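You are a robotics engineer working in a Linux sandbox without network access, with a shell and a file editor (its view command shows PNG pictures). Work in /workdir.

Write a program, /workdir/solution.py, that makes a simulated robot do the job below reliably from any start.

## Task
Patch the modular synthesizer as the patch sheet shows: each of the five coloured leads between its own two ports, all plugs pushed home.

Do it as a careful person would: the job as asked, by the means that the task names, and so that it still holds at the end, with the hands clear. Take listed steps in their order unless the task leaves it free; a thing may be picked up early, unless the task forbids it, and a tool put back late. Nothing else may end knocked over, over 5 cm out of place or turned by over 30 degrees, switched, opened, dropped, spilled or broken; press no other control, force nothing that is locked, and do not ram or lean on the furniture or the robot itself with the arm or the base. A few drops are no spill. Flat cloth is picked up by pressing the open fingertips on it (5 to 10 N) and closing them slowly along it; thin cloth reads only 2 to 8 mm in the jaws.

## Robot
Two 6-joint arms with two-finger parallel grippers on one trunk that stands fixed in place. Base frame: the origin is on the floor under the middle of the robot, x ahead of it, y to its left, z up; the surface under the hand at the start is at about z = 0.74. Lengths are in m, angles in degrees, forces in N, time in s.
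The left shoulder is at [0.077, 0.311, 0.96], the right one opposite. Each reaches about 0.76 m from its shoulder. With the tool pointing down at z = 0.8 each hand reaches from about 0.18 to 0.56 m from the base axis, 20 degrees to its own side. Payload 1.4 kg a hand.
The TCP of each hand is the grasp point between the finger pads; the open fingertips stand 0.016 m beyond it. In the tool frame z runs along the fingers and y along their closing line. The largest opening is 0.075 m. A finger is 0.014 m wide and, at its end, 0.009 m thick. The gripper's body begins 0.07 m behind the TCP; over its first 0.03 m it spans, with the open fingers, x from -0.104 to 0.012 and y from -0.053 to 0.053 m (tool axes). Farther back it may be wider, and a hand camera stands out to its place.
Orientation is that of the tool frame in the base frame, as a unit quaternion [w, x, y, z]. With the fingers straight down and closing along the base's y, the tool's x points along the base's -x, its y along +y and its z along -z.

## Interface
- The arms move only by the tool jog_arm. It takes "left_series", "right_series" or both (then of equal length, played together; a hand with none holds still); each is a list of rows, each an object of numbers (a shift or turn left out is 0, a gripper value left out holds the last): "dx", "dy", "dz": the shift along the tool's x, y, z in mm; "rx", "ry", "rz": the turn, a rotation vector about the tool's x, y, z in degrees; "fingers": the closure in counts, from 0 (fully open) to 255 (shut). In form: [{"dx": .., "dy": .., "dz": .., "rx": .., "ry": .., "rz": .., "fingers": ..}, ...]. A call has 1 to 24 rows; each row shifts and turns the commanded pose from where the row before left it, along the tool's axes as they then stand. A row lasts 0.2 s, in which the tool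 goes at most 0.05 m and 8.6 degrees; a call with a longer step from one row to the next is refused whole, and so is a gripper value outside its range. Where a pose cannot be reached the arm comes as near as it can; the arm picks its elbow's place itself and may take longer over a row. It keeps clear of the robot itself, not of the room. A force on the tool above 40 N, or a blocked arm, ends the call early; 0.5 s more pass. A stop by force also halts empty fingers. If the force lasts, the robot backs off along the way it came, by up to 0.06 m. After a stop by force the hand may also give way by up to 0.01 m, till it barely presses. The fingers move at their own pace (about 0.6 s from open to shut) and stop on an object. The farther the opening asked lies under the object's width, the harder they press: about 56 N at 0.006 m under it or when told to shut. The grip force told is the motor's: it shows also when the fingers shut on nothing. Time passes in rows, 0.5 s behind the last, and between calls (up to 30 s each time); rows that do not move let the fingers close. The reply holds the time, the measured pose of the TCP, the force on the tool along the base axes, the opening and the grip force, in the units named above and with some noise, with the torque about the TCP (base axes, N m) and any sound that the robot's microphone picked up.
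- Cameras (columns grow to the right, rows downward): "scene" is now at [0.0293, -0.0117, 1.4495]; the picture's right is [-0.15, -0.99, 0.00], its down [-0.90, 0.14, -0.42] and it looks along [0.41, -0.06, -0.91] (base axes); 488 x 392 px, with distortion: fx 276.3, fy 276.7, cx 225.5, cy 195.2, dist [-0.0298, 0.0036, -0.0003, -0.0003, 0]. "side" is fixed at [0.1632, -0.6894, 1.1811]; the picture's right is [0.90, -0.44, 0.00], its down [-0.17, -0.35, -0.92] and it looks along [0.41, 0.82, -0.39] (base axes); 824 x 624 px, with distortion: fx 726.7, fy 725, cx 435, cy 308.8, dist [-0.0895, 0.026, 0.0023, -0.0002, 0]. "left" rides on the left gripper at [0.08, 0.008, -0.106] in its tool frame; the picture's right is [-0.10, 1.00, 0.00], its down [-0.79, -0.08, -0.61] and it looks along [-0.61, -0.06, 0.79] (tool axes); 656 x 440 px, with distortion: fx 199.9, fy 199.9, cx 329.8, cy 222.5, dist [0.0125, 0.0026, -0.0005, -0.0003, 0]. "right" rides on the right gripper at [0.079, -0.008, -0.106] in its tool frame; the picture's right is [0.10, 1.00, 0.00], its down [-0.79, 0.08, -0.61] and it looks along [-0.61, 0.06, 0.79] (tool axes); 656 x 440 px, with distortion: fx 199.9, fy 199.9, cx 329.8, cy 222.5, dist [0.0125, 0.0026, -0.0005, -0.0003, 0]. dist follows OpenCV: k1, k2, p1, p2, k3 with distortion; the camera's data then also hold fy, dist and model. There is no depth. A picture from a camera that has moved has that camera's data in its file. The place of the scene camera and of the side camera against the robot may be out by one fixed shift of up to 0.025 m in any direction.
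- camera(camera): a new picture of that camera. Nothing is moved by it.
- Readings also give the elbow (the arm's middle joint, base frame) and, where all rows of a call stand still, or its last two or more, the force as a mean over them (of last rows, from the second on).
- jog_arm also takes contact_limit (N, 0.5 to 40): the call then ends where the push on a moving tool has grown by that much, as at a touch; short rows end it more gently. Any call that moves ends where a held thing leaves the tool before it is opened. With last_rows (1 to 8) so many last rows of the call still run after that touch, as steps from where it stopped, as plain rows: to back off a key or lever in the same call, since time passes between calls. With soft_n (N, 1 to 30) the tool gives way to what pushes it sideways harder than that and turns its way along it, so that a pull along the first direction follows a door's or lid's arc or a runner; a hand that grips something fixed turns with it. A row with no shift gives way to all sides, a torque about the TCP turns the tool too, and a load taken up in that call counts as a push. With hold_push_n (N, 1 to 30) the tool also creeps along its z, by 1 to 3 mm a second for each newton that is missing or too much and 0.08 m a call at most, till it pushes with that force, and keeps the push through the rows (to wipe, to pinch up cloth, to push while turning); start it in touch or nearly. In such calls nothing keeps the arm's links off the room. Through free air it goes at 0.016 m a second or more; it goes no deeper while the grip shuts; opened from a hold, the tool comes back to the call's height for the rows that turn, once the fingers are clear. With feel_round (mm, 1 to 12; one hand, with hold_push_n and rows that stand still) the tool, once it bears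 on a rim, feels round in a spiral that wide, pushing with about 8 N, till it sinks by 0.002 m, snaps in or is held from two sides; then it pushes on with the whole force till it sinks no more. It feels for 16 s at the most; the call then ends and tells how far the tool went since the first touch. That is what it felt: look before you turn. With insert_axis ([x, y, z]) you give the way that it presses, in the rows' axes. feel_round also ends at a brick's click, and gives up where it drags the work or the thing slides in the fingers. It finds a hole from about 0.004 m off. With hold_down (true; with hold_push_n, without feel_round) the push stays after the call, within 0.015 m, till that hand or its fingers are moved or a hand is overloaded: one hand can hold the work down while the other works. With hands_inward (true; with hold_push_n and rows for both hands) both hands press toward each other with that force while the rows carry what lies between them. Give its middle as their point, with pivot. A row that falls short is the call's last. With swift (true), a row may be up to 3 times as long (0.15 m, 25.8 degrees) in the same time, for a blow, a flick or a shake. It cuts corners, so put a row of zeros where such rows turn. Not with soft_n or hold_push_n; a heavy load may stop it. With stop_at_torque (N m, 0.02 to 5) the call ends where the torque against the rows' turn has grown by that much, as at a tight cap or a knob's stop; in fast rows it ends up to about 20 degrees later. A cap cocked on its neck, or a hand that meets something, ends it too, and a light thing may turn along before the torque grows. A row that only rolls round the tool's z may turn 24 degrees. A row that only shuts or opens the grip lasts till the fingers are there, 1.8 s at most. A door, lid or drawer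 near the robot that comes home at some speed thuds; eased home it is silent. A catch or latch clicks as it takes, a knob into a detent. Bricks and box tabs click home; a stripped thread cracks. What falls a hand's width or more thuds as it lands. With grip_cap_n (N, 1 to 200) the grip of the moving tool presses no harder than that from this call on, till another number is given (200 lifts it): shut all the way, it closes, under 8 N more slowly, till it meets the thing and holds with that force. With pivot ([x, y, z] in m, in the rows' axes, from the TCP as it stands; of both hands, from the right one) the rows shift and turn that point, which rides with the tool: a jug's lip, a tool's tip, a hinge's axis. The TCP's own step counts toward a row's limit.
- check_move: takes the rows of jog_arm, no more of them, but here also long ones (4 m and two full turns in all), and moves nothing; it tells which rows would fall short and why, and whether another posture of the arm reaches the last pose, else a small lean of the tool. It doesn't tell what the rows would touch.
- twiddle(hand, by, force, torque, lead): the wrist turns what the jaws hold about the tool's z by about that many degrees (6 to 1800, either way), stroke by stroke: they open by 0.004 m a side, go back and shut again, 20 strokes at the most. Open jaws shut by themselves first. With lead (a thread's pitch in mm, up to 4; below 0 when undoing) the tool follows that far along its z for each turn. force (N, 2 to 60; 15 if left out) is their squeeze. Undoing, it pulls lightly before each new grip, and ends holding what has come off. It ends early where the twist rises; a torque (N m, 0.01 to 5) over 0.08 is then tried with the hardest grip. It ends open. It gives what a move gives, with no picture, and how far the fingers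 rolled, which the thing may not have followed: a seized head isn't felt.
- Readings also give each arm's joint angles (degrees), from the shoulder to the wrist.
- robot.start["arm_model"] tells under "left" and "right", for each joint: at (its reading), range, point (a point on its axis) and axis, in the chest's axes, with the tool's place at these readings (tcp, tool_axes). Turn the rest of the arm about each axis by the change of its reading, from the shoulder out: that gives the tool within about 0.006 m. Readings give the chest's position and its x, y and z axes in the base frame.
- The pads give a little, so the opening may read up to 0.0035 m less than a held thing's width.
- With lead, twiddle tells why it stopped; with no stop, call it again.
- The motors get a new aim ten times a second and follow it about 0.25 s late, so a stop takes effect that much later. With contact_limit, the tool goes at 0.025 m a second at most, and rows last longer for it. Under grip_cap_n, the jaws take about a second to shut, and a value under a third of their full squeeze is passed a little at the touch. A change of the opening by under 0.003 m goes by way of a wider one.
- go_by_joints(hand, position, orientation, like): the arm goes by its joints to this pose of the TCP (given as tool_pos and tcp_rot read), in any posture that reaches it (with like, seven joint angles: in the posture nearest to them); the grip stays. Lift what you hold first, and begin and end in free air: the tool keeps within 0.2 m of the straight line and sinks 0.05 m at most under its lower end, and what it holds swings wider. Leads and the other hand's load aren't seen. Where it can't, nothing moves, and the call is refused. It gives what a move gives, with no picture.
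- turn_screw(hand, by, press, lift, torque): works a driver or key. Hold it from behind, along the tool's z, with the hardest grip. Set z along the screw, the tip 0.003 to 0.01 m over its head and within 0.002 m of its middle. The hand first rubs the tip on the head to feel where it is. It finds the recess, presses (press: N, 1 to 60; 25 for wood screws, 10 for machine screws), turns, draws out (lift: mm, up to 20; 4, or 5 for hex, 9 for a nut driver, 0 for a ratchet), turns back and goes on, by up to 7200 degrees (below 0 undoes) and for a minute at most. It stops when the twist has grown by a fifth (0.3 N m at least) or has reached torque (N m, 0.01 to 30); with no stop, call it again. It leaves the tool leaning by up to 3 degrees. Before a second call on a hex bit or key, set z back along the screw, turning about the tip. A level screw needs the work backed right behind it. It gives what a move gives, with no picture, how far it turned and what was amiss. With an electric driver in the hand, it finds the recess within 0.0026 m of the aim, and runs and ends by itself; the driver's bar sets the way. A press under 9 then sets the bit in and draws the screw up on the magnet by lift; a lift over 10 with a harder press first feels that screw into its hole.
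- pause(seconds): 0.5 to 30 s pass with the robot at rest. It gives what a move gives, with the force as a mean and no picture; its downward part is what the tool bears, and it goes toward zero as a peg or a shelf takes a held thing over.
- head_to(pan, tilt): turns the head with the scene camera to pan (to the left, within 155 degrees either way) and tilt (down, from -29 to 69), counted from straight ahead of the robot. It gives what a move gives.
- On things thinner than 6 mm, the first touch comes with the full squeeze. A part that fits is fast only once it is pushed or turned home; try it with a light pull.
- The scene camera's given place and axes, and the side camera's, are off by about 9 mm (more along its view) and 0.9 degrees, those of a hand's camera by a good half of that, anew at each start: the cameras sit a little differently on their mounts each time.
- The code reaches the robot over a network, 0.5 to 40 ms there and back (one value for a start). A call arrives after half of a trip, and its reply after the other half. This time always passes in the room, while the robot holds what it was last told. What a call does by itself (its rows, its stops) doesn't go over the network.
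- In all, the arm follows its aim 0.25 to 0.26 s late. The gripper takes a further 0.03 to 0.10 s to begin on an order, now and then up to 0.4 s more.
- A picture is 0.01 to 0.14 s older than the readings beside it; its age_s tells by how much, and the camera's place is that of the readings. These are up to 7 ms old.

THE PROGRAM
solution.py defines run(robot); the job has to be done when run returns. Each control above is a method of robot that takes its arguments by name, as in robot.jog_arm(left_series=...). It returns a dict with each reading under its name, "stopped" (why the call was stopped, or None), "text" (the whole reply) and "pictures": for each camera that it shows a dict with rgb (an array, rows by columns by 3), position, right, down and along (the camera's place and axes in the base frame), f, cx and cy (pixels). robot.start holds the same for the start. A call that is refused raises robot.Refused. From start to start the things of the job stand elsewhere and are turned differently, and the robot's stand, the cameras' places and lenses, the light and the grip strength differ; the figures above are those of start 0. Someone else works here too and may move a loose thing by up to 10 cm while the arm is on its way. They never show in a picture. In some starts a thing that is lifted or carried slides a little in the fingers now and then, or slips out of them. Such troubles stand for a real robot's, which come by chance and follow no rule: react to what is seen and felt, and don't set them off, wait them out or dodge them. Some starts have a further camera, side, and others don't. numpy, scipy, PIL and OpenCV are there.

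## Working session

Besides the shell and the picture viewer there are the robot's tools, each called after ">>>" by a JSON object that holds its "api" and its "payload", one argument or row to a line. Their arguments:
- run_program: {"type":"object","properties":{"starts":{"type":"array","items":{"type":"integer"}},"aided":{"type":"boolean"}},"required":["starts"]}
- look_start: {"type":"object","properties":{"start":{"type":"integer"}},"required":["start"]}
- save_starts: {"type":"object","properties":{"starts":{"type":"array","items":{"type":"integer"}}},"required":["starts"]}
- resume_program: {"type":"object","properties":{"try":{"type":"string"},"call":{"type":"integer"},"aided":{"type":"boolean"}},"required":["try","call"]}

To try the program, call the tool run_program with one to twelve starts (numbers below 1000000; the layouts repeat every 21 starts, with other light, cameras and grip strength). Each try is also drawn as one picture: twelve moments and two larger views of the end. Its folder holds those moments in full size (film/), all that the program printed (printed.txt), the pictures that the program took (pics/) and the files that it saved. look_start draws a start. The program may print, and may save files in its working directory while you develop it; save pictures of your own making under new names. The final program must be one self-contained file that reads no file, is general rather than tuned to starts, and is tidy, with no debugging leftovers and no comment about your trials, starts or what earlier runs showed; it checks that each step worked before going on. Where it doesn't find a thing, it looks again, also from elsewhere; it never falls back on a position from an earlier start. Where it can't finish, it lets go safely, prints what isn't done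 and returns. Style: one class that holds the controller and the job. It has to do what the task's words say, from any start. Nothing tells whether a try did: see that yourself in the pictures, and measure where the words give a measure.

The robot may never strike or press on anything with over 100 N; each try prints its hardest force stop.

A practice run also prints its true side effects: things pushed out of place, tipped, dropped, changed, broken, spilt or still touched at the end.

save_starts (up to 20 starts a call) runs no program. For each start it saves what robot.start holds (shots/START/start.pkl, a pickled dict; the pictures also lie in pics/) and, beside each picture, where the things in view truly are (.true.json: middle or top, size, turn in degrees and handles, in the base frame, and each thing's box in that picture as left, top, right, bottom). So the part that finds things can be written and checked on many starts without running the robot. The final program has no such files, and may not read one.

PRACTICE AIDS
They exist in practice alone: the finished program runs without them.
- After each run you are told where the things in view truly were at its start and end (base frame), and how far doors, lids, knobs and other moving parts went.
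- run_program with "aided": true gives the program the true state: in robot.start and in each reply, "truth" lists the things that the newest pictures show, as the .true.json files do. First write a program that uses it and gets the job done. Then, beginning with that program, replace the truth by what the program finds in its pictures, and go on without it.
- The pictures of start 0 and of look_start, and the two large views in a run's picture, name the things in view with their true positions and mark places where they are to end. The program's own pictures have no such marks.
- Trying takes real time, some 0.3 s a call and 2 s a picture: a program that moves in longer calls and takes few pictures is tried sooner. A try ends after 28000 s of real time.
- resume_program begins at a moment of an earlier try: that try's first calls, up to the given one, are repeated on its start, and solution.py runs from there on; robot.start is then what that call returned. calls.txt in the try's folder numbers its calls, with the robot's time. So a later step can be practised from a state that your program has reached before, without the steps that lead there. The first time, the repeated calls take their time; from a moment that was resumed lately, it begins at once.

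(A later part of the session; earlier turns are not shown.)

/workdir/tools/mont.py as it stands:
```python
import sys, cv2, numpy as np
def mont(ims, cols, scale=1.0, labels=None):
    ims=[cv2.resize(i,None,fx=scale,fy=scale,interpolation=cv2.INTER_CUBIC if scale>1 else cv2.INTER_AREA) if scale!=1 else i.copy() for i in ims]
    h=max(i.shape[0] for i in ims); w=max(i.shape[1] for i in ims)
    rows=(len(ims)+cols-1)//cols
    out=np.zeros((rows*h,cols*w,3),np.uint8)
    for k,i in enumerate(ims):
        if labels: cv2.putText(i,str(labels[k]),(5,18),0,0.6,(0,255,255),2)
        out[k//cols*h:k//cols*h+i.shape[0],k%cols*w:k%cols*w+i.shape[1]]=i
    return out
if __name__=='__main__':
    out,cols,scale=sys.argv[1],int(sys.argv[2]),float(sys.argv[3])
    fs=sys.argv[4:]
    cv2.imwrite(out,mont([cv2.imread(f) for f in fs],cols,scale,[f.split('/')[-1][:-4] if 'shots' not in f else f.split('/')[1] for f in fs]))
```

>>> {"api": "run_program", "payload": {
  "starts": [196,197,198,199,200,201,202,203,204,205,206,207]
}}

```text
start 196: the program ran to its end; ended at 708 s after 436 calls; force stops 0; side effects: none; picture: runs/047_start196/film.png
truly, at the start (base frame, m): red synth lead middle [0.277, -0.156, 0.743]; red plug middle [0.372, -0.132, 0.746], turned -89.0 degrees; red plug middle [0.373, -0.174, 0.746], turned -89.0 degrees; yellow synth lead middle [0.46, 0.159, 0.743]; yellow plug middle [0.555, 0.181, 0.746], turned -90.0 degrees; yellow plug middle [0.555, 0.139, 0.746], turned -90.0 degrees; green synth lead middle [0.349, -0.338, 0.743]; green plug middle [0.419, -0.27, 0.746], turned -58.0 degrees; green plug middle [0.441, -0.306, 0.746], turned -58.0 degrees; blue synth lead middle [0.301, 0.003, 0.743]; blue plug middle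 [0.387, 0.051, 0.746], turned -73.0 degrees; blue plug middle [0.399, 0.01, 0.746], turned -73.0 degrees; white synth lead middle [0.28, -0.069, 0.743]; white plug middle [0.374, -0.04, 0.746], turned -85.0 degrees; white plug middle [0.378, -0.082, 0.746], turned -85.0 degrees; low block middle [0.305, 0.345, 0.755], turned -86.0 degrees
truly, at the end (base frame, m): red synth lead middle [0.591, 0.032, 0.884]; red plug middle [0.555, 0.011, 0.802], turned 81.0 degrees; red plug middle [0.556, 0.059, 0.802], turned 150.0 degrees; yellow synth lead middle [0.506, -0.024, 0.891]; yellow plug middle [0.511, 0.013, 0.802], turned -29.0 degrees; yellow plug middle [0.507, -0.083, 0.802], turned 124.0 degrees; green synth lead middle [0.594, -0.06, 0.879]; green plug middle [0.551, -0.085, 0.802], turned 119.0 degrees; green plug middle [0.553, -0.037, 0.802], turned 150.0 degrees; blue synth lead middle [0.526, -0.202, 0.844]; blue plug middle [0.506, -0.131, 0.802], turned 81.0 degrees; blue plug middle [0.502, -0.228, 0.802], turned 33.0 degrees; white synth lead middle [0.563, -0.203, 0.823]; white plug middle [0.504, -0.179, 0.802], turned 148.0 degrees; white plug middle [0.546, -0.229, 0.802], turned 100.0 degrees; short block middle [0.385, 0.268, 0.767], turned -86.0 degrees
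truly, parts that move: brown mailer left inner wall turns from 90 (shut) to 0 (open) degrees: -0 at the start, -0 to -0 on the way, -0 at the end
Setback: the yellow plug is no longer where it lay.
All five leads are patched.

start 197: the program ran to its end; ended at 672 s after 416 calls; force stops 0; side effects: none; picture: runs/047_start197/film.png
truly, at the start (base frame, m): red synth lead middle [0.318, -0.165, 0.744]; red plug middle [0.408, -0.123, 0.746], turned -76.0 degrees; red plug middle [0.412, -0.158, 0.746], turned -72.0 degrees; yellow synth lead middle [0.303, 0.088, 0.744]; yellow plug middle [0.386, 0.127, 0.746], turned -77.0 degrees; yellow plug middle [0.398, 0.113, 0.746], turned -67.0 degrees; green synth lead middle [0.325, -0.211, 0.744]; green plug middle [0.423, -0.219, 0.746], turned -104.0 degrees; green plug middle [0.409, -0.258, 0.746], turned -108.0 degrees; blue synth lead middle [0.315, 0.036, 0.744]; blue plug middle [0.406, 0.034, 0.746], turned -105.0 degrees; blue plug middle [0.413, 0.009, 0.746], turned -97.0 degrees; white synth lead middle [0.295, -0.064, 0.743]; white plug middle [0.391, -0.047, 0.746], turned -92.0 degrees; white plug middle [0.389, -0.089, 0.746], turned -92.0 degrees; short block middle [0.385, 0.268, 0.767], turned -86.0 degrees
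truly, at the end (base frame, m): red synth lead middle [0.578, 0.054, 0.883]; red plug middle [0.542, 0.029, 0.802], turned 114.0 degrees; red plug middle [0.54, 0.077, 0.802], turned 147.0 degrees; yellow synth lead middle [0.498, -0.01, 0.891]; yellow plug middle [0.498, 0.026, 0.802], turned -34.0 degrees; yellow plug middle [0.503, -0.07, 0.802], turned 122.0 degrees; green synth lead middle [0.586, -0.047, 0.823]; green plug middle [0.545, -0.019, 0.802], turned 147.0 degrees; green plug middle [0.547, -0.067, 0.802], turned 98.0 degrees; blue synth lead middle [0.556, -0.169, 0.859]; blue plug middle [0.51, -0.214, 0.802], turned 120.0 degrees; blue plug middle [0.506, -0.118, 0.802], turned -28.0 degrees; white synth lead middle [0.568, -0.184, 0.824]; white plug middle [0.508, -0.165, 0.802], turned 146.0 degrees; white plug middle [0.554, -0.211, 0.802], turned 105.0 degrees; short block middle [0.385, 0.268, 0.767], turned -86.0 degrees
truly, parts that move: brown mailer left inner wall turns from 90 (shut) to 0 (open) degrees: -0 at the start, -0 to -0 on the way, -0 at the end
All five leads are patched.

start 198: the program ran to its end; ended at 764 s after 500 calls; force stops 0; side effects: none; picture: runs/047_start198/film.png
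truly, at the start (base frame, m): red synth lead middle [0.279, -0.087, 0.743]; red plug middle [0.374, -0.065, 0.746], turned -89.0 degrees; red plug middle [0.375, -0.107, 0.746], turned -89.0 degrees; yellow synth lead middle [0.424, 0.25, 0.743]; yellow plug middle [0.521, 0.245, 0.746], turned -105.0 degrees; yellow plug middle [0.51, 0.204, 0.746], turned -105.0 degrees; green synth lead middle [0.35, -0.226, 0.743]; green plug middle [0.448, -0.226, 0.746], turned -102.0 degrees; green plug middle [0.439, -0.267, 0.746], turned -102.0 degrees; blue synth lead middle [0.271, 0.039, 0.743]; blue plug middle [0.357, 0.086, 0.746], turned -74.0 degrees; blue plug middle [0.369, 0.045, 0.746], turned -74.0 degrees; white synth lead middle [0.35, 0.009, 0.743]; white plug middle [0.447, 0.035, 0.746], turned -97.0 degrees; white plug middle [0.442, -0.007, 0.746], turned -97.0 degrees; low block middle [0.305, 0.395, 0.755], turned -86.0 degrees
truly, at the end (base frame, m): red synth lead middle [0.604, 0.079, 0.825]; red plug middle [0.56, 0.104, 0.802], turned 153.0 degrees; red plug middle [0.56, 0.056, 0.802], turned 79.0 degrees; yellow synth lead middle [0.544, 0.012, 0.888]; yellow plug middle [0.517, -0.04, 0.802], turned 31.0 degrees; yellow plug middle [0.516, 0.056, 0.802], turned 103.0 degrees; green synth lead middle [0.599, -0.02, 0.823]; green plug middle [0.56, 0.008, 0.802], turned 148.0 degrees; green plug middle [0.561, -0.04, 0.802], turned 109.0 degrees; blue synth lead middle [0.536, -0.157, 0.845]; blue plug middle [0.517, -0.088, 0.802], turned 85.0 degrees; blue plug middle [0.517, -0.184, 0.802], turned 33.0 degrees; white synth lead middle [0.574, -0.156, 0.828]; white plug middle [0.517, -0.136, 0.802], turned 73.0 degrees; white plug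 middle [0.561, -0.184, 0.802], turned 47.0 degrees; short block middle [0.385, 0.318, 0.767], turned -86.0 degrees
truly, parts that move: brown mailer left inner wall turns from 90 (shut) to 0 (open) degrees: -0 at the start, -0 to -0 on the way, -0 at the end
All five leads are patched.

start 199: the program ran to its end; ended at 635 s after 392 calls; force stops 0; side effects: none; picture: runs/047_start199/film.png
truly, at the start (base frame, m): red synth lead middle [0.291, -0.18, 0.743]; red plug middle [0.381, -0.141, 0.746], turned -79.0 degrees; red plug middle [0.388, -0.183, 0.746], turned -79.0 degrees; yellow synth lead middle [0.278, 0.164, 0.743]; yellow plug middle [0.375, 0.15, 0.746], turned -111.0 degrees; yellow plug middle [0.36, 0.111, 0.746], turned -111.0 degrees; green synth lead middle [0.381, -0.341, 0.743]; green plug middle [0.46, -0.282, 0.746], turned -65.0 degrees; green plug middle [0.477, -0.321, 0.746], turned -65.0 degrees; blue synth lead middle [0.287, 0.037, 0.743]; blue plug middle [0.384, 0.04, 0.746], turned -100.0 degrees; blue plug middle [0.377, -0.001, 0.746], turned -100.0 degrees; white synth lead middle [0.288, -0.051, 0.743]; white plug middle [0.385, -0.038, 0.746], turned -95.0 degrees; white plug middle [0.382, -0.08, 0.746], turned -95.0 degrees; low block middle [0.305, 0.268, 0.755], turned -94.0 degrees
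truly, at the end (base frame, m): red synth lead middle [0.575, 0.05, 0.823]; red plug middle [0.535, 0.078, 0.802], turned 145.0 degrees; red plug middle [0.535, 0.03, 0.802], turned 99.0 degrees; yellow synth lead middle [0.509, -0.036, 0.83]; yellow plug middle [0.491, 0.03, 0.802], turned 56.0 degrees; yellow plug middle [0.491, -0.066, 0.802], turned 30.0 degrees; green synth lead middle [0.57, -0.052, 0.822]; green plug middle [0.535, -0.018, 0.802], turned 144.0 degrees; green plug middle [0.535, -0.066, 0.802], turned 116.0 degrees; blue synth lead middle [0.511, -0.184, 0.845]; blue plug middle [0.491, -0.114, 0.802], turned 81.0 degrees; blue plug middle [0.49, -0.21, 0.802], turned 32.0 degrees; white synth lead middle [0.549, -0.171, 0.882]; white plug middle [0.534, -0.21, 0.802], turned 119.0 degrees; white plug middle [0.491, -0.162, 0.802], turned 146.0 degrees; short block middle [0.385, 0.268, 0.767], turned -86.0 degrees
truly, parts that move: brown mailer left inner wall turns from 90 (shut) to 0 (open) degrees: -0 at the start, -0 to -0 on the way, -0 at the end
All five leads are patched.

start 200: the program ran to its end; ended at 742 s after 472 calls; force stops 0; side effects: none; picture: runs/047_start200/film.png
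truly, at the start (base frame, m): red synth lead middle [0.308, -0.137, 0.744]; red plug middle [0.384, -0.076, 0.746], turned -62.0 degrees; red plug middle [0.401, -0.108, 0.746], turned -63.0 degrees; yellow synth lead middle [0.413, 0.174, 0.743]; yellow plug middle [0.488, 0.236, 0.746], turned -62.0 degrees; yellow plug middle [0.507, 0.199, 0.746], turned -62.0 degrees; green synth lead middle [0.324, -0.203, 0.743]; green plug middle [0.422, -0.197, 0.746], turned -98.0 degrees; green plug middle [0.416, -0.237, 0.746], turned -99.0 degrees; blue synth lead middle [0.32, 0.096, 0.743]; blue plug middle [0.413, 0.124, 0.746], turned -86.0 degrees; blue plug middle [0.416, 0.082, 0.746], turned -86.0 degrees; white synth lead middle [0.294, -0.019, 0.743]; white plug middle [0.38, 0.029, 0.746], turned -73.0 degrees; white plug middle [0.392, -0.011, 0.746], turned -73.0 degrees; low block middle [0.305, 0.395, 0.755], turned -86.0 degrees
truly, at the end (base frame, m): red synth lead middle [0.576, 0.066, 0.882]; red plug middle [0.538, 0.043, 0.802], turned 94.0 degrees; red plug middle [0.537, 0.091, 0.802], turned 149.0 degrees; yellow synth lead middle [0.523, -0.002, 0.887]; yellow plug middle [0.495, -0.054, 0.802], turned 31.0 degrees; yellow plug middle [0.494, 0.042, 0.802], turned 63.0 degrees; green synth lead middle [0.577, -0.036, 0.822]; green plug middle [0.538, -0.005, 0.802], turned 144.0 degrees; green plug middle [0.539, -0.053, 0.802], turned 105.0 degrees; blue synth lead middle [0.504, -0.165, 0.829]; blue plug middle [0.495, -0.102, 0.802], turned 61.0 degrees; blue plug middle [0.496, -0.198, 0.802], turned 54.0 degrees; white synth lead middle [0.554, -0.178, 0.83]; white plug middle [0.496, -0.149, 0.802], turned 76.0 degrees; white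 plug middle [0.54, -0.197, 0.802], turned 33.0 degrees; low block middle [0.305, 0.318, 0.755], turned -94.0 degrees
truly, parts that move: brown mailer left inner wall turns from 90 (shut) to 0 (open) degrees: -0 at the start, -0 to -0 on the way, -0 at the end
All five leads are patched.

start 201: the program ran to its end; ended at 723 s after 469 calls; force stops 0; side effects: none; picture: runs/047_start201/film.png
truly, at the start (base frame, m): red synth lead middle [0.318, -0.114, 0.744]; red plug middle [0.411, -0.093, 0.746], turned -88.0 degrees; red plug middle [0.413, -0.135, 0.746], turned -88.0 degrees; yellow synth lead middle [0.384, 0.201, 0.743]; yellow plug middle [0.468, 0.251, 0.746], turned -72.0 degrees; yellow plug middle [0.481, 0.211, 0.746], turned -72.0 degrees; green synth lead middle [0.226, -0.086, 0.742]; green plug middle [0.318, -0.054, 0.746], turned -83.0 degrees; green plug middle [0.323, -0.096, 0.746], turned -83.0 degrees; blue synth lead middle [0.306, 0.099, 0.743]; blue plug middle [0.402, 0.115, 0.746], turned -93.0 degrees; blue plug middle [0.4, 0.073, 0.746], turned -93.0 degrees; white synth lead middle [0.301, -0.027, 0.743]; white plug middle [0.391, 0.008, 0.746], turned -79.0 degrees; white plug middle [0.399, -0.033, 0.746], turned -79.0 degrees; low block middle [0.305, 0.318, 0.755], turned -94.0 degrees
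truly, at the end (base frame, m): red synth lead middle [0.572, 0.078, 0.821]; red plug middle [0.534, 0.109, 0.802], turned 144.0 degrees; red plug middle [0.535, 0.061, 0.802], turned 104.0 degrees; yellow synth lead middle [0.516, 0.018, 0.889]; yellow plug middle [0.491, -0.035, 0.802], turned 28.0 degrees; yellow plug middle [0.491, 0.061, 0.802], turned 87.0 degrees; green synth lead middle [0.574, -0.017, 0.823]; green plug middle [0.535, 0.013, 0.802], turned 143.0 degrees; green plug middle [0.535, -0.035, 0.802], turned 102.0 degrees; blue synth lead middle [0.502, -0.145, 0.829]; blue plug middle [0.491, -0.083, 0.802], turned 57.0 degrees; blue plug middle [0.492, -0.179, 0.802], turned 54.0 degrees; white synth lead middle [0.55, -0.154, 0.824]; white plug middle [0.492, -0.131, 0.802], turned 146.0 degrees; white plug middle [0.536, -0.179, 0.802], turned 104.0 degrees; short block middle [0.385, 0.318, 0.767], turned -86.0 degrees
truly, parts that move: brown mailer left inner wall turns from 90 (shut) to 0 (open) degrees: -0 at the start, -0 to -0 on the way, -0 at the end
All five leads are patched.

start 202: the program ran to its end; ended at 681 s after 423 calls; force stops 0; side effects: none; picture: runs/047_start202/film.png
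truly, at the start (base frame, m): red synth lead middle [0.334, -0.188, 0.743]; red plug middle [0.428, -0.163, 0.746], turned -88.0 degrees; red plug middle [0.43, -0.205, 0.746], turned -88.0 degrees; yellow synth lead middle [0.438, 0.114, 0.743]; yellow plug middle [0.532, 0.139, 0.746], turned -88.0 degrees; yellow plug middle [0.534, 0.097, 0.746], turned -88.0 degrees; green synth lead middle [0.314, -0.285, 0.743]; green plug middle [0.411, -0.27, 0.746], turned -94.0 degrees; green plug middle [0.409, -0.312, 0.746], turned -94.0 degrees; blue synth lead middle [0.3, -0.046, 0.743]; blue plug middle [0.392, -0.012, 0.746], turned -82.0 degrees; blue plug middle [0.398, -0.053, 0.746], turned -82.0 degrees; white synth lead middle [0.323, -0.112, 0.743]; white plug middle [0.418, -0.086, 0.746], turned -87.0 degrees; white plug middle [0.42, -0.128, 0.746], turned -87.0 degrees; low block middle [0.305, 0.218, 0.755], turned -94.0 degrees
truly, at the end (base frame, m): red synth lead middle [0.584, -0.001, 0.882]; red plug middle [0.547, -0.027, 0.802], turned 102.0 degrees; red plug middle [0.544, 0.022, 0.802], turned 148.0 degrees; yellow synth lead middle [0.532, -0.099, 0.848]; yellow plug middle [0.503, -0.029, 0.802], turned 83.0 degrees; yellow plug middle [0.507, -0.124, 0.802], turned 28.0 degrees; green synth lead middle [0.586, -0.107, 0.822]; green plug middle [0.549, -0.074, 0.802], turned 146.0 degrees; green plug middle [0.551, -0.122, 0.802], turned 117.0 degrees; blue synth lead middle [0.528, -0.235, 0.841]; blue plug middle [0.51, -0.172, 0.802], turned 146.0 degrees; blue plug middle [0.514, -0.269, 0.802], turned 96.0 degrees; white synth lead middle [0.574, -0.239, 0.824]; white plug middle [0.512, -0.22, 0.802], turned 147.0 degrees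; white plug middle [0.559, -0.266, 0.802], turned 88.0 degrees; short block middle [0.385, 0.295, 0.767], turned -97.0 degrees
truly, parts that move: brown mailer left inner wall turns from 90 (shut) to 0 (open) degrees: -0 at the start, -0 to -0 on the way, -0 at the end
All five leads are patched.

start 203: the program ran to its end; ended at 724 s after 482 calls; force stops 0; side effects: none; picture: runs/047_start203/film.png
truly, at the start (base frame, m): red synth lead middle [0.299, -0.079, 0.744]; red plug middle [0.387, -0.081, 0.746], turned -109.0 degrees; red plug middle [0.395, -0.119, 0.746], turned -104.0 degrees; yellow synth lead middle [0.352, 0.184, 0.743]; yellow plug middle [0.444, 0.215, 0.746], turned -84.0 degrees; yellow plug middle [0.449, 0.174, 0.746], turned -84.0 degrees; green synth lead middle [0.278, -0.193, 0.743]; green plug middle [0.369, -0.158, 0.746], turned -81.0 degrees; green plug middle [0.376, -0.199, 0.746], turned -81.0 degrees; blue synth lead middle [0.254, 0.029, 0.743]; blue plug middle [0.352, 0.036, 0.746], turned -98.0 degrees; blue plug middle [0.345, -0.01, 0.746], turned -102.0 degrees; white synth lead middle [0.315, -0.024, 0.744]; white plug middle [0.416, 0.003, 0.746], turned -85.0 degrees; white plug middle [0.405, -0.035, 0.746], turned -81.0 degrees; short block middle [0.385, 0.318, 0.767], turned -86.0 degrees
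truly, at the end (base frame, m): red synth lead middle [0.584, 0.077, 0.822]; red plug middle [0.542, 0.102, 0.802], turned 148.0 degrees; red plug middle [0.544, 0.054, 0.802], turned 90.0 degrees; yellow synth lead middle [0.536, 0.008, 0.884]; yellow plug middle [0.506, -0.044, 0.802], turned 30.0 degrees; yellow plug middle [0.501, 0.052, 0.802], turned 60.0 degrees; green synth lead middle [0.591, -0.019, 0.822]; green plug middle [0.547, 0.006, 0.802], turned 144.0 degrees; green plug middle [0.55, -0.042, 0.802], turned 76.0 degrees; blue synth lead middle [0.524, -0.148, 0.835]; blue plug middle [0.508, -0.092, 0.802], turned 144.0 degrees; blue plug middle [0.513, -0.188, 0.802], turned 103.0 degrees; white synth lead middle [0.57, -0.151, 0.881]; white plug middle [0.511, -0.14, 0.802], turned -4.0 degrees; white plug middle [0.558, -0.186, 0.802], turned -103.0 degrees; short block middle [0.385, 0.318, 0.767], turned -86.0 degrees
truly, parts that move: brown mailer left inner wall turns from 90 (shut) to 0 (open) degrees: -0 at the start, -0 to -0 on the way, -0 at the end
All five leads are patched.

start 204: the program ran to its end; ended at 691 s after 429 calls; force stops 0; side effects: none; picture: runs/047_start204/film.png
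truly, at the start (base frame, m): red synth lead middle [0.304, -0.126, 0.76]; red plug middle [0.387, -0.083, 0.748], turned -153.0 degrees; red plug middle [0.399, -0.122, 0.746], turned -87.0 degrees; yellow synth lead middle [0.287, 0.127, 0.743]; yellow plug middle [0.368, 0.181, 0.746], turned -69.0 degrees; yellow plug middle [0.383, 0.142, 0.746], turned -69.0 degrees; green synth lead middle [0.234, -0.13, 0.742]; green plug middle [0.33, -0.107, 0.746], turned -88.0 degrees; green plug middle [0.33, -0.149, 0.746], turned -90.0 degrees; blue synth lead middle [0.285, 0.038, 0.743]; blue plug middle [0.369, 0.088, 0.746], turned -71.0 degrees; blue plug middle [0.383, 0.049, 0.746], turned -71.0 degrees; white synth lead middle [0.33, -0.031, 0.743]; white plug middle [0.421, 0.003, 0.746], turned -81.0 degrees; white plug middle [0.428, -0.037, 0.746], turned -81.0 degrees; modular synthesizer middle [0.549, 0.005, 0.766], turned -90.0 degrees
truly, at the end (base frame, m): red synth lead middle [0.589, 0.13, 0.86]; red plug middle [0.54, 0.149, 0.802], turned -121.0 degrees; red plug middle [0.54, 0.101, 0.802], turned -5.0 degrees; yellow synth lead middle [0.523, 0.029, 0.847]; yellow plug middle [0.496, 0.101, 0.802], turned 86.0 degrees; yellow plug middle [0.497, 0.005, 0.802], turned 29.0 degrees; green synth lead middle [0.585, 0.03, 0.875]; green plug middle [0.541, 0.005, 0.802], turned 119.0 degrees; green plug middle [0.54, 0.053, 0.802], turned 146.0 degrees; blue synth lead middle [0.51, -0.107, 0.833]; blue plug middle [0.497, -0.044, 0.802], turned 74.0 degrees; blue plug middle [0.498, -0.139, 0.802], turned 29.0 degrees; white synth lead middle [0.556, -0.12, 0.83]; white plug middle [0.497, -0.091, 0.802], turned 75.0 degrees; white plug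 middle [0.542, -0.139, 0.802], turned 33.0 degrees; short block middle [0.385, 0.318, 0.767], turned -86.0 degrees
truly, parts that move: brown mailer left inner wall turns from 90 (shut) to 0 (open) degrees: -0 at the start, -0 to -0 on the way, -0 at the end
All five leads are patched.

start 205: the program ran to its end; ended at 700 s after 445 calls; force stops 0; side effects: none; picture: runs/047_start205/film.png
truly, at the start (base frame, m): red synth lead middle [0.32, -0.117, 0.743]; red plug middle [0.408, -0.077, 0.746], turned -78.0 degrees; red plug middle [0.417, -0.118, 0.746], turned -78.0 degrees; yellow synth lead middle [0.301, 0.229, 0.743]; yellow plug middle [0.398, 0.216, 0.746], turned -110.0 degrees; yellow plug middle [0.384, 0.176, 0.746], turned -110.0 degrees; green synth lead middle [0.425, -0.264, 0.743]; green plug middle [0.515, -0.224, 0.746], turned -79.0 degrees; green plug middle [0.523, -0.265, 0.746], turned -79.0 degrees; blue synth lead middle [0.306, 0.053, 0.744]; blue plug middle [0.385, 0.108, 0.746], turned -66.0 degrees; blue plug middle [0.397, 0.087, 0.746], turned -60.0 degrees; white synth lead middle [0.293, 0.012, 0.744]; white plug middle [0.388, 0.005, 0.746], turned -108.0 degrees; white plug middle [0.381, -0.035, 0.746], turned -107.0 degrees; low block middle [0.305, 0.318, 0.755], turned -94.0 degrees
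truly, at the end (base frame, m): red synth lead middle [0.579, 0.115, 0.822]; red plug middle [0.537, 0.142, 0.802], turned 148.0 degrees; red plug middle [0.539, 0.094, 0.802], turned 90.0 degrees; yellow synth lead middle [0.525, 0.049, 0.888]; yellow plug middle [0.5, -0.004, 0.802], turned 30.0 degrees; yellow plug middle [0.495, 0.092, 0.802], turned 78.0 degrees; green synth lead middle [0.582, 0.016, 0.823]; green plug middle [0.541, 0.046, 0.802], turned 144.0 degrees; green plug middle [0.544, -0.002, 0.802], turned 103.0 degrees; blue synth lead middle [0.524, -0.119, 0.833]; blue plug middle [0.502, -0.052, 0.802], turned 89.0 degrees; blue plug middle [0.506, -0.148, 0.802], turned 30.0 degrees; white synth lead middle [0.565, -0.118, 0.824]; white plug middle [0.504, -0.1, 0.802], turned 146.0 degrees; white plug middle [0.55, -0.146, 0.802], turned 93.0 degrees; short block middle [0.385, 0.318, 0.767], turned -86.0 degrees
truly, parts that move: brown mailer left inner wall turns from 90 (shut) to 0 (open) degrees: -0 at the start, -0 to -0 on the way, -0 at the end
All five leads are patched.

start 206: the program ran to its end; ended at 758 s after 478 calls; force stops 0; side effects: none; picture: runs/047_start206/film.png
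truly, at the start (base frame, m): red synth lead middle [0.304, -0.127, 0.743]; red plug middle [0.384, -0.071, 0.746], turned -68.0 degrees; red plug middle [0.4, -0.11, 0.746], turned -68.0 degrees; yellow synth lead middle [0.447, 0.268, 0.743]; yellow plug middle [0.545, 0.247, 0.746], turned -126.0 degrees; yellow plug middle [0.521, 0.213, 0.746], turned -126.0 degrees; green synth lead middle [0.388, -0.223, 0.743]; green plug middle [0.483, -0.247, 0.746], turned -117.0 degrees; green plug middle [0.464, -0.284, 0.746], turned -117.0 degrees; blue synth lead middle [0.296, 0.074, 0.744]; blue plug middle [0.396, 0.093, 0.746], turned -89.0 degrees; blue plug middle [0.387, 0.043, 0.746], turned -96.0 degrees; white synth lead middle [0.278, 0.041, 0.743]; white plug middle [0.363, 0.017, 0.746], turned -124.0 degrees; white plug middle [0.366, -0.013, 0.746], turned -112.0 degrees; short block middle [0.385, 0.318, 0.767], turned -86.0 degrees
truly, at the end (base frame, m): red synth lead middle [0.573, 0.104, 0.823]; red plug middle [0.541, 0.138, 0.802], turned 146.0 degrees; red plug middle [0.541, 0.09, 0.802], turned 120.0 degrees; yellow synth lead middle [0.547, 0.045, 0.852]; yellow plug middle [0.498, -0.007, 0.802], turned 164.0 degrees; yellow plug middle [0.497, 0.089, 0.802], turned -29.0 degrees; green synth lead middle [0.584, 0.017, 0.822]; green plug middle [0.542, 0.042, 0.802], turned 147.0 degrees; green plug middle [0.542, -0.006, 0.802], turned 89.0 degrees; blue synth lead middle [0.509, -0.119, 0.829]; blue plug middle [0.498, -0.055, 0.802], turned 60.0 degrees; blue plug middle [0.499, -0.151, 0.802], turned 34.0 degrees; white synth lead middle [0.552, -0.131, 0.83]; white plug middle [0.499, -0.103, 0.802], turned 75.0 degrees;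 white plug middle [0.543, -0.151, 0.802], turned 32.0 degrees; short block middle [0.385, 0.318, 0.767], turned -86.0 degrees
truly, parts that move: brown mailer left inner wall turns from 90 (shut) to 0 (open) degrees: -0 at the start, -0 to -0 on the way, -0 at the end
Setback: something lies under the fingers beside the white plug.
All five leads are patched.

start 207: the program ran to its end; ended at 689 s after 421 calls; force stops 0; side effects: none; picture: runs/047_start207/film.png
truly, at the start (base frame, m): red synth lead middle [0.319, -0.106, 0.744]; red plug middle [0.41, -0.072, 0.746], turned -81.0 degrees; red plug middle [0.416, -0.113, 0.746], turned -84.0 degrees; yellow synth lead middle [0.32, 0.139, 0.743]; yellow plug middle [0.408, 0.181, 0.746], turned -77.0 degrees; yellow plug middle [0.417, 0.14, 0.746], turned -77.0 degrees; green synth lead middle [0.306, -0.158, 0.744]; green plug middle [0.403, -0.166, 0.746], turned -108.0 degrees; green plug middle [0.393, -0.205, 0.746], turned -107.0 degrees; blue synth lead middle [0.314, 0.03, 0.744]; blue plug middle [0.399, 0.087, 0.746], turned -66.0 degrees; blue plug middle [0.403, 0.052, 0.746], turned -60.0 degrees; white synth lead middle [0.295, -0.027, 0.744]; white plug middle [0.386, -0.005, 0.746], turned -91.0 degrees; white plug middle [0.395, -0.038, 0.746], turned -86.0 degrees; low block middle [0.305, 0.318, 0.755], turned -94.0 degrees
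truly, at the end (base frame, m): red synth lead middle [0.57, 0.085, 0.822]; red plug middle [0.537, 0.121, 0.802], turned 125.0 degrees; red plug middle [0.537, 0.073, 0.802], turned 109.0 degrees; yellow synth lead middle [0.519, 0.002, 0.843]; yellow plug middle [0.493, 0.073, 0.802], turned 90.0 degrees; yellow plug middle [0.494, -0.023, 0.802], turned 34.0 degrees; green synth lead middle [0.588, 0.011, 0.85]; green plug middle [0.538, 0.026, 0.802], turned -125.0 degrees; green plug middle [0.538, -0.023, 0.802], turned 30.0 degrees; blue synth lead middle [0.509, -0.138, 0.833]; blue plug middle [0.494, -0.071, 0.802], turned 65.0 degrees; blue plug middle [0.495, -0.167, 0.803], turned 31.0 degrees; white synth lead middle [0.554, -0.14, 0.824]; white plug middle [0.495, -0.119, 0.802], turned 150.0 degrees; white plug middle [0.539, -0.167, 0.802], turned 102.0 degrees; short block middle [0.385, 0.318, 0.767], turned -86.0 degrees
truly, parts that move: brown mailer left inner wall turns from 90 (shut) to 0 (open) degrees: -0 at the start, -0 to -0 on the way, -0 at the end
All five leads are patched.
```

View /workdir/runs/047_start207/film.png

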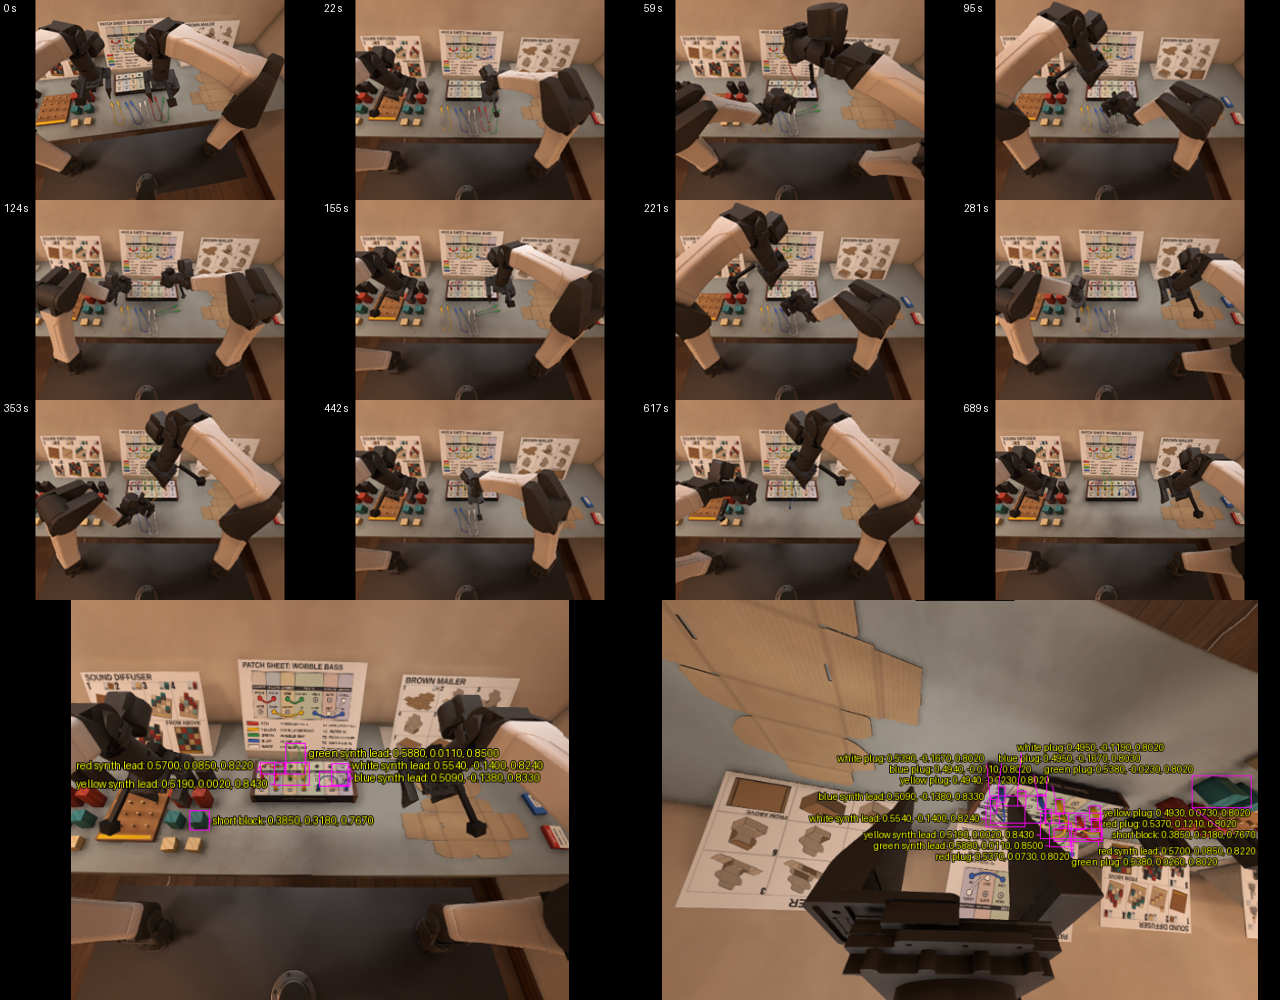

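```bash
cd /workdir; cp -r src src_047; cp solution.py final_047.py; ls runs/047_start207 runs/047_start207/film; tail -5 runs/047_start207/calls.txt | cut -c1-200; grep -c . runs/047_start207/calls.txt; grep -n -i "snap" runs/047_start207/calls.txt | head -20 | cut -c1-200
```

```text
runs/047_start207:
calls.txt
film
film.png
pics
printed.txt
solution.py

runs/047_start207/film:
00_0s.png
01_22s.png
02_59s.png
03_95s.png
04_124s.png
05_155s.png
06_221s.png
07_281s.png
08_353s.png
09_442s.png
10_617s.png
11_689s.png
417 678.7 s camera
418 682.1 s jog_arm
419 682.1 s camera
420 684.2 s camera
421 688.9 s jog_arm
421
```

```bash
cd /workdir; ls runs/047_start207/pics | grep png | tail -8; cat v/p.py; python - <<'EOF'
import cv2,glob,numpy as np
fs=sorted(glob.glob('/workdir/runs/047_start207/pics/*.png'))[-4:]
ims=[cv2.resize(cv2.imread(f)[::-1,::-1][130:330,100:560],None,fx=1.7,fy=1.7,interpolation=cv2.INTER_CUBIC) for f in fs]
cv2.imwrite('/workdir/v/a.png',np.vstack([np.hstack(ims[:2]),np.hstack(ims[2:])]))
EOF
```

```text
428_left.png
430_left.png
444_right.png
446_right.png
462_left.png
463_right.png
465_left.png
466_right.png
import cv2,numpy as np,glob,sys
sys.path.insert(0,'/workdir/tools')
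from mont import mont
d='/workdir/runs/'+sys.argv[1]+'/pics/'
fs=sum([sorted(glob.glob(d+p+'_*.png')) for p in sys.argv[2:]],[])
ims=[cv2.imread(f) for f in fs]
ims=[cv2.resize(i[::-1,::-1][0:340,130:530].copy(),(400,340)) if 'left' in f or 'right' in f else cv2.resize(i,(400,340)) for i,f in zip(ims,fs)]
im=mont(ims,4,1,[f.split('/')[-1][:-4] for f in fs])
cv2.imwrite('/workdir/v/a.png',(255*(im/255)**0.7).astype(np.uint8))
```

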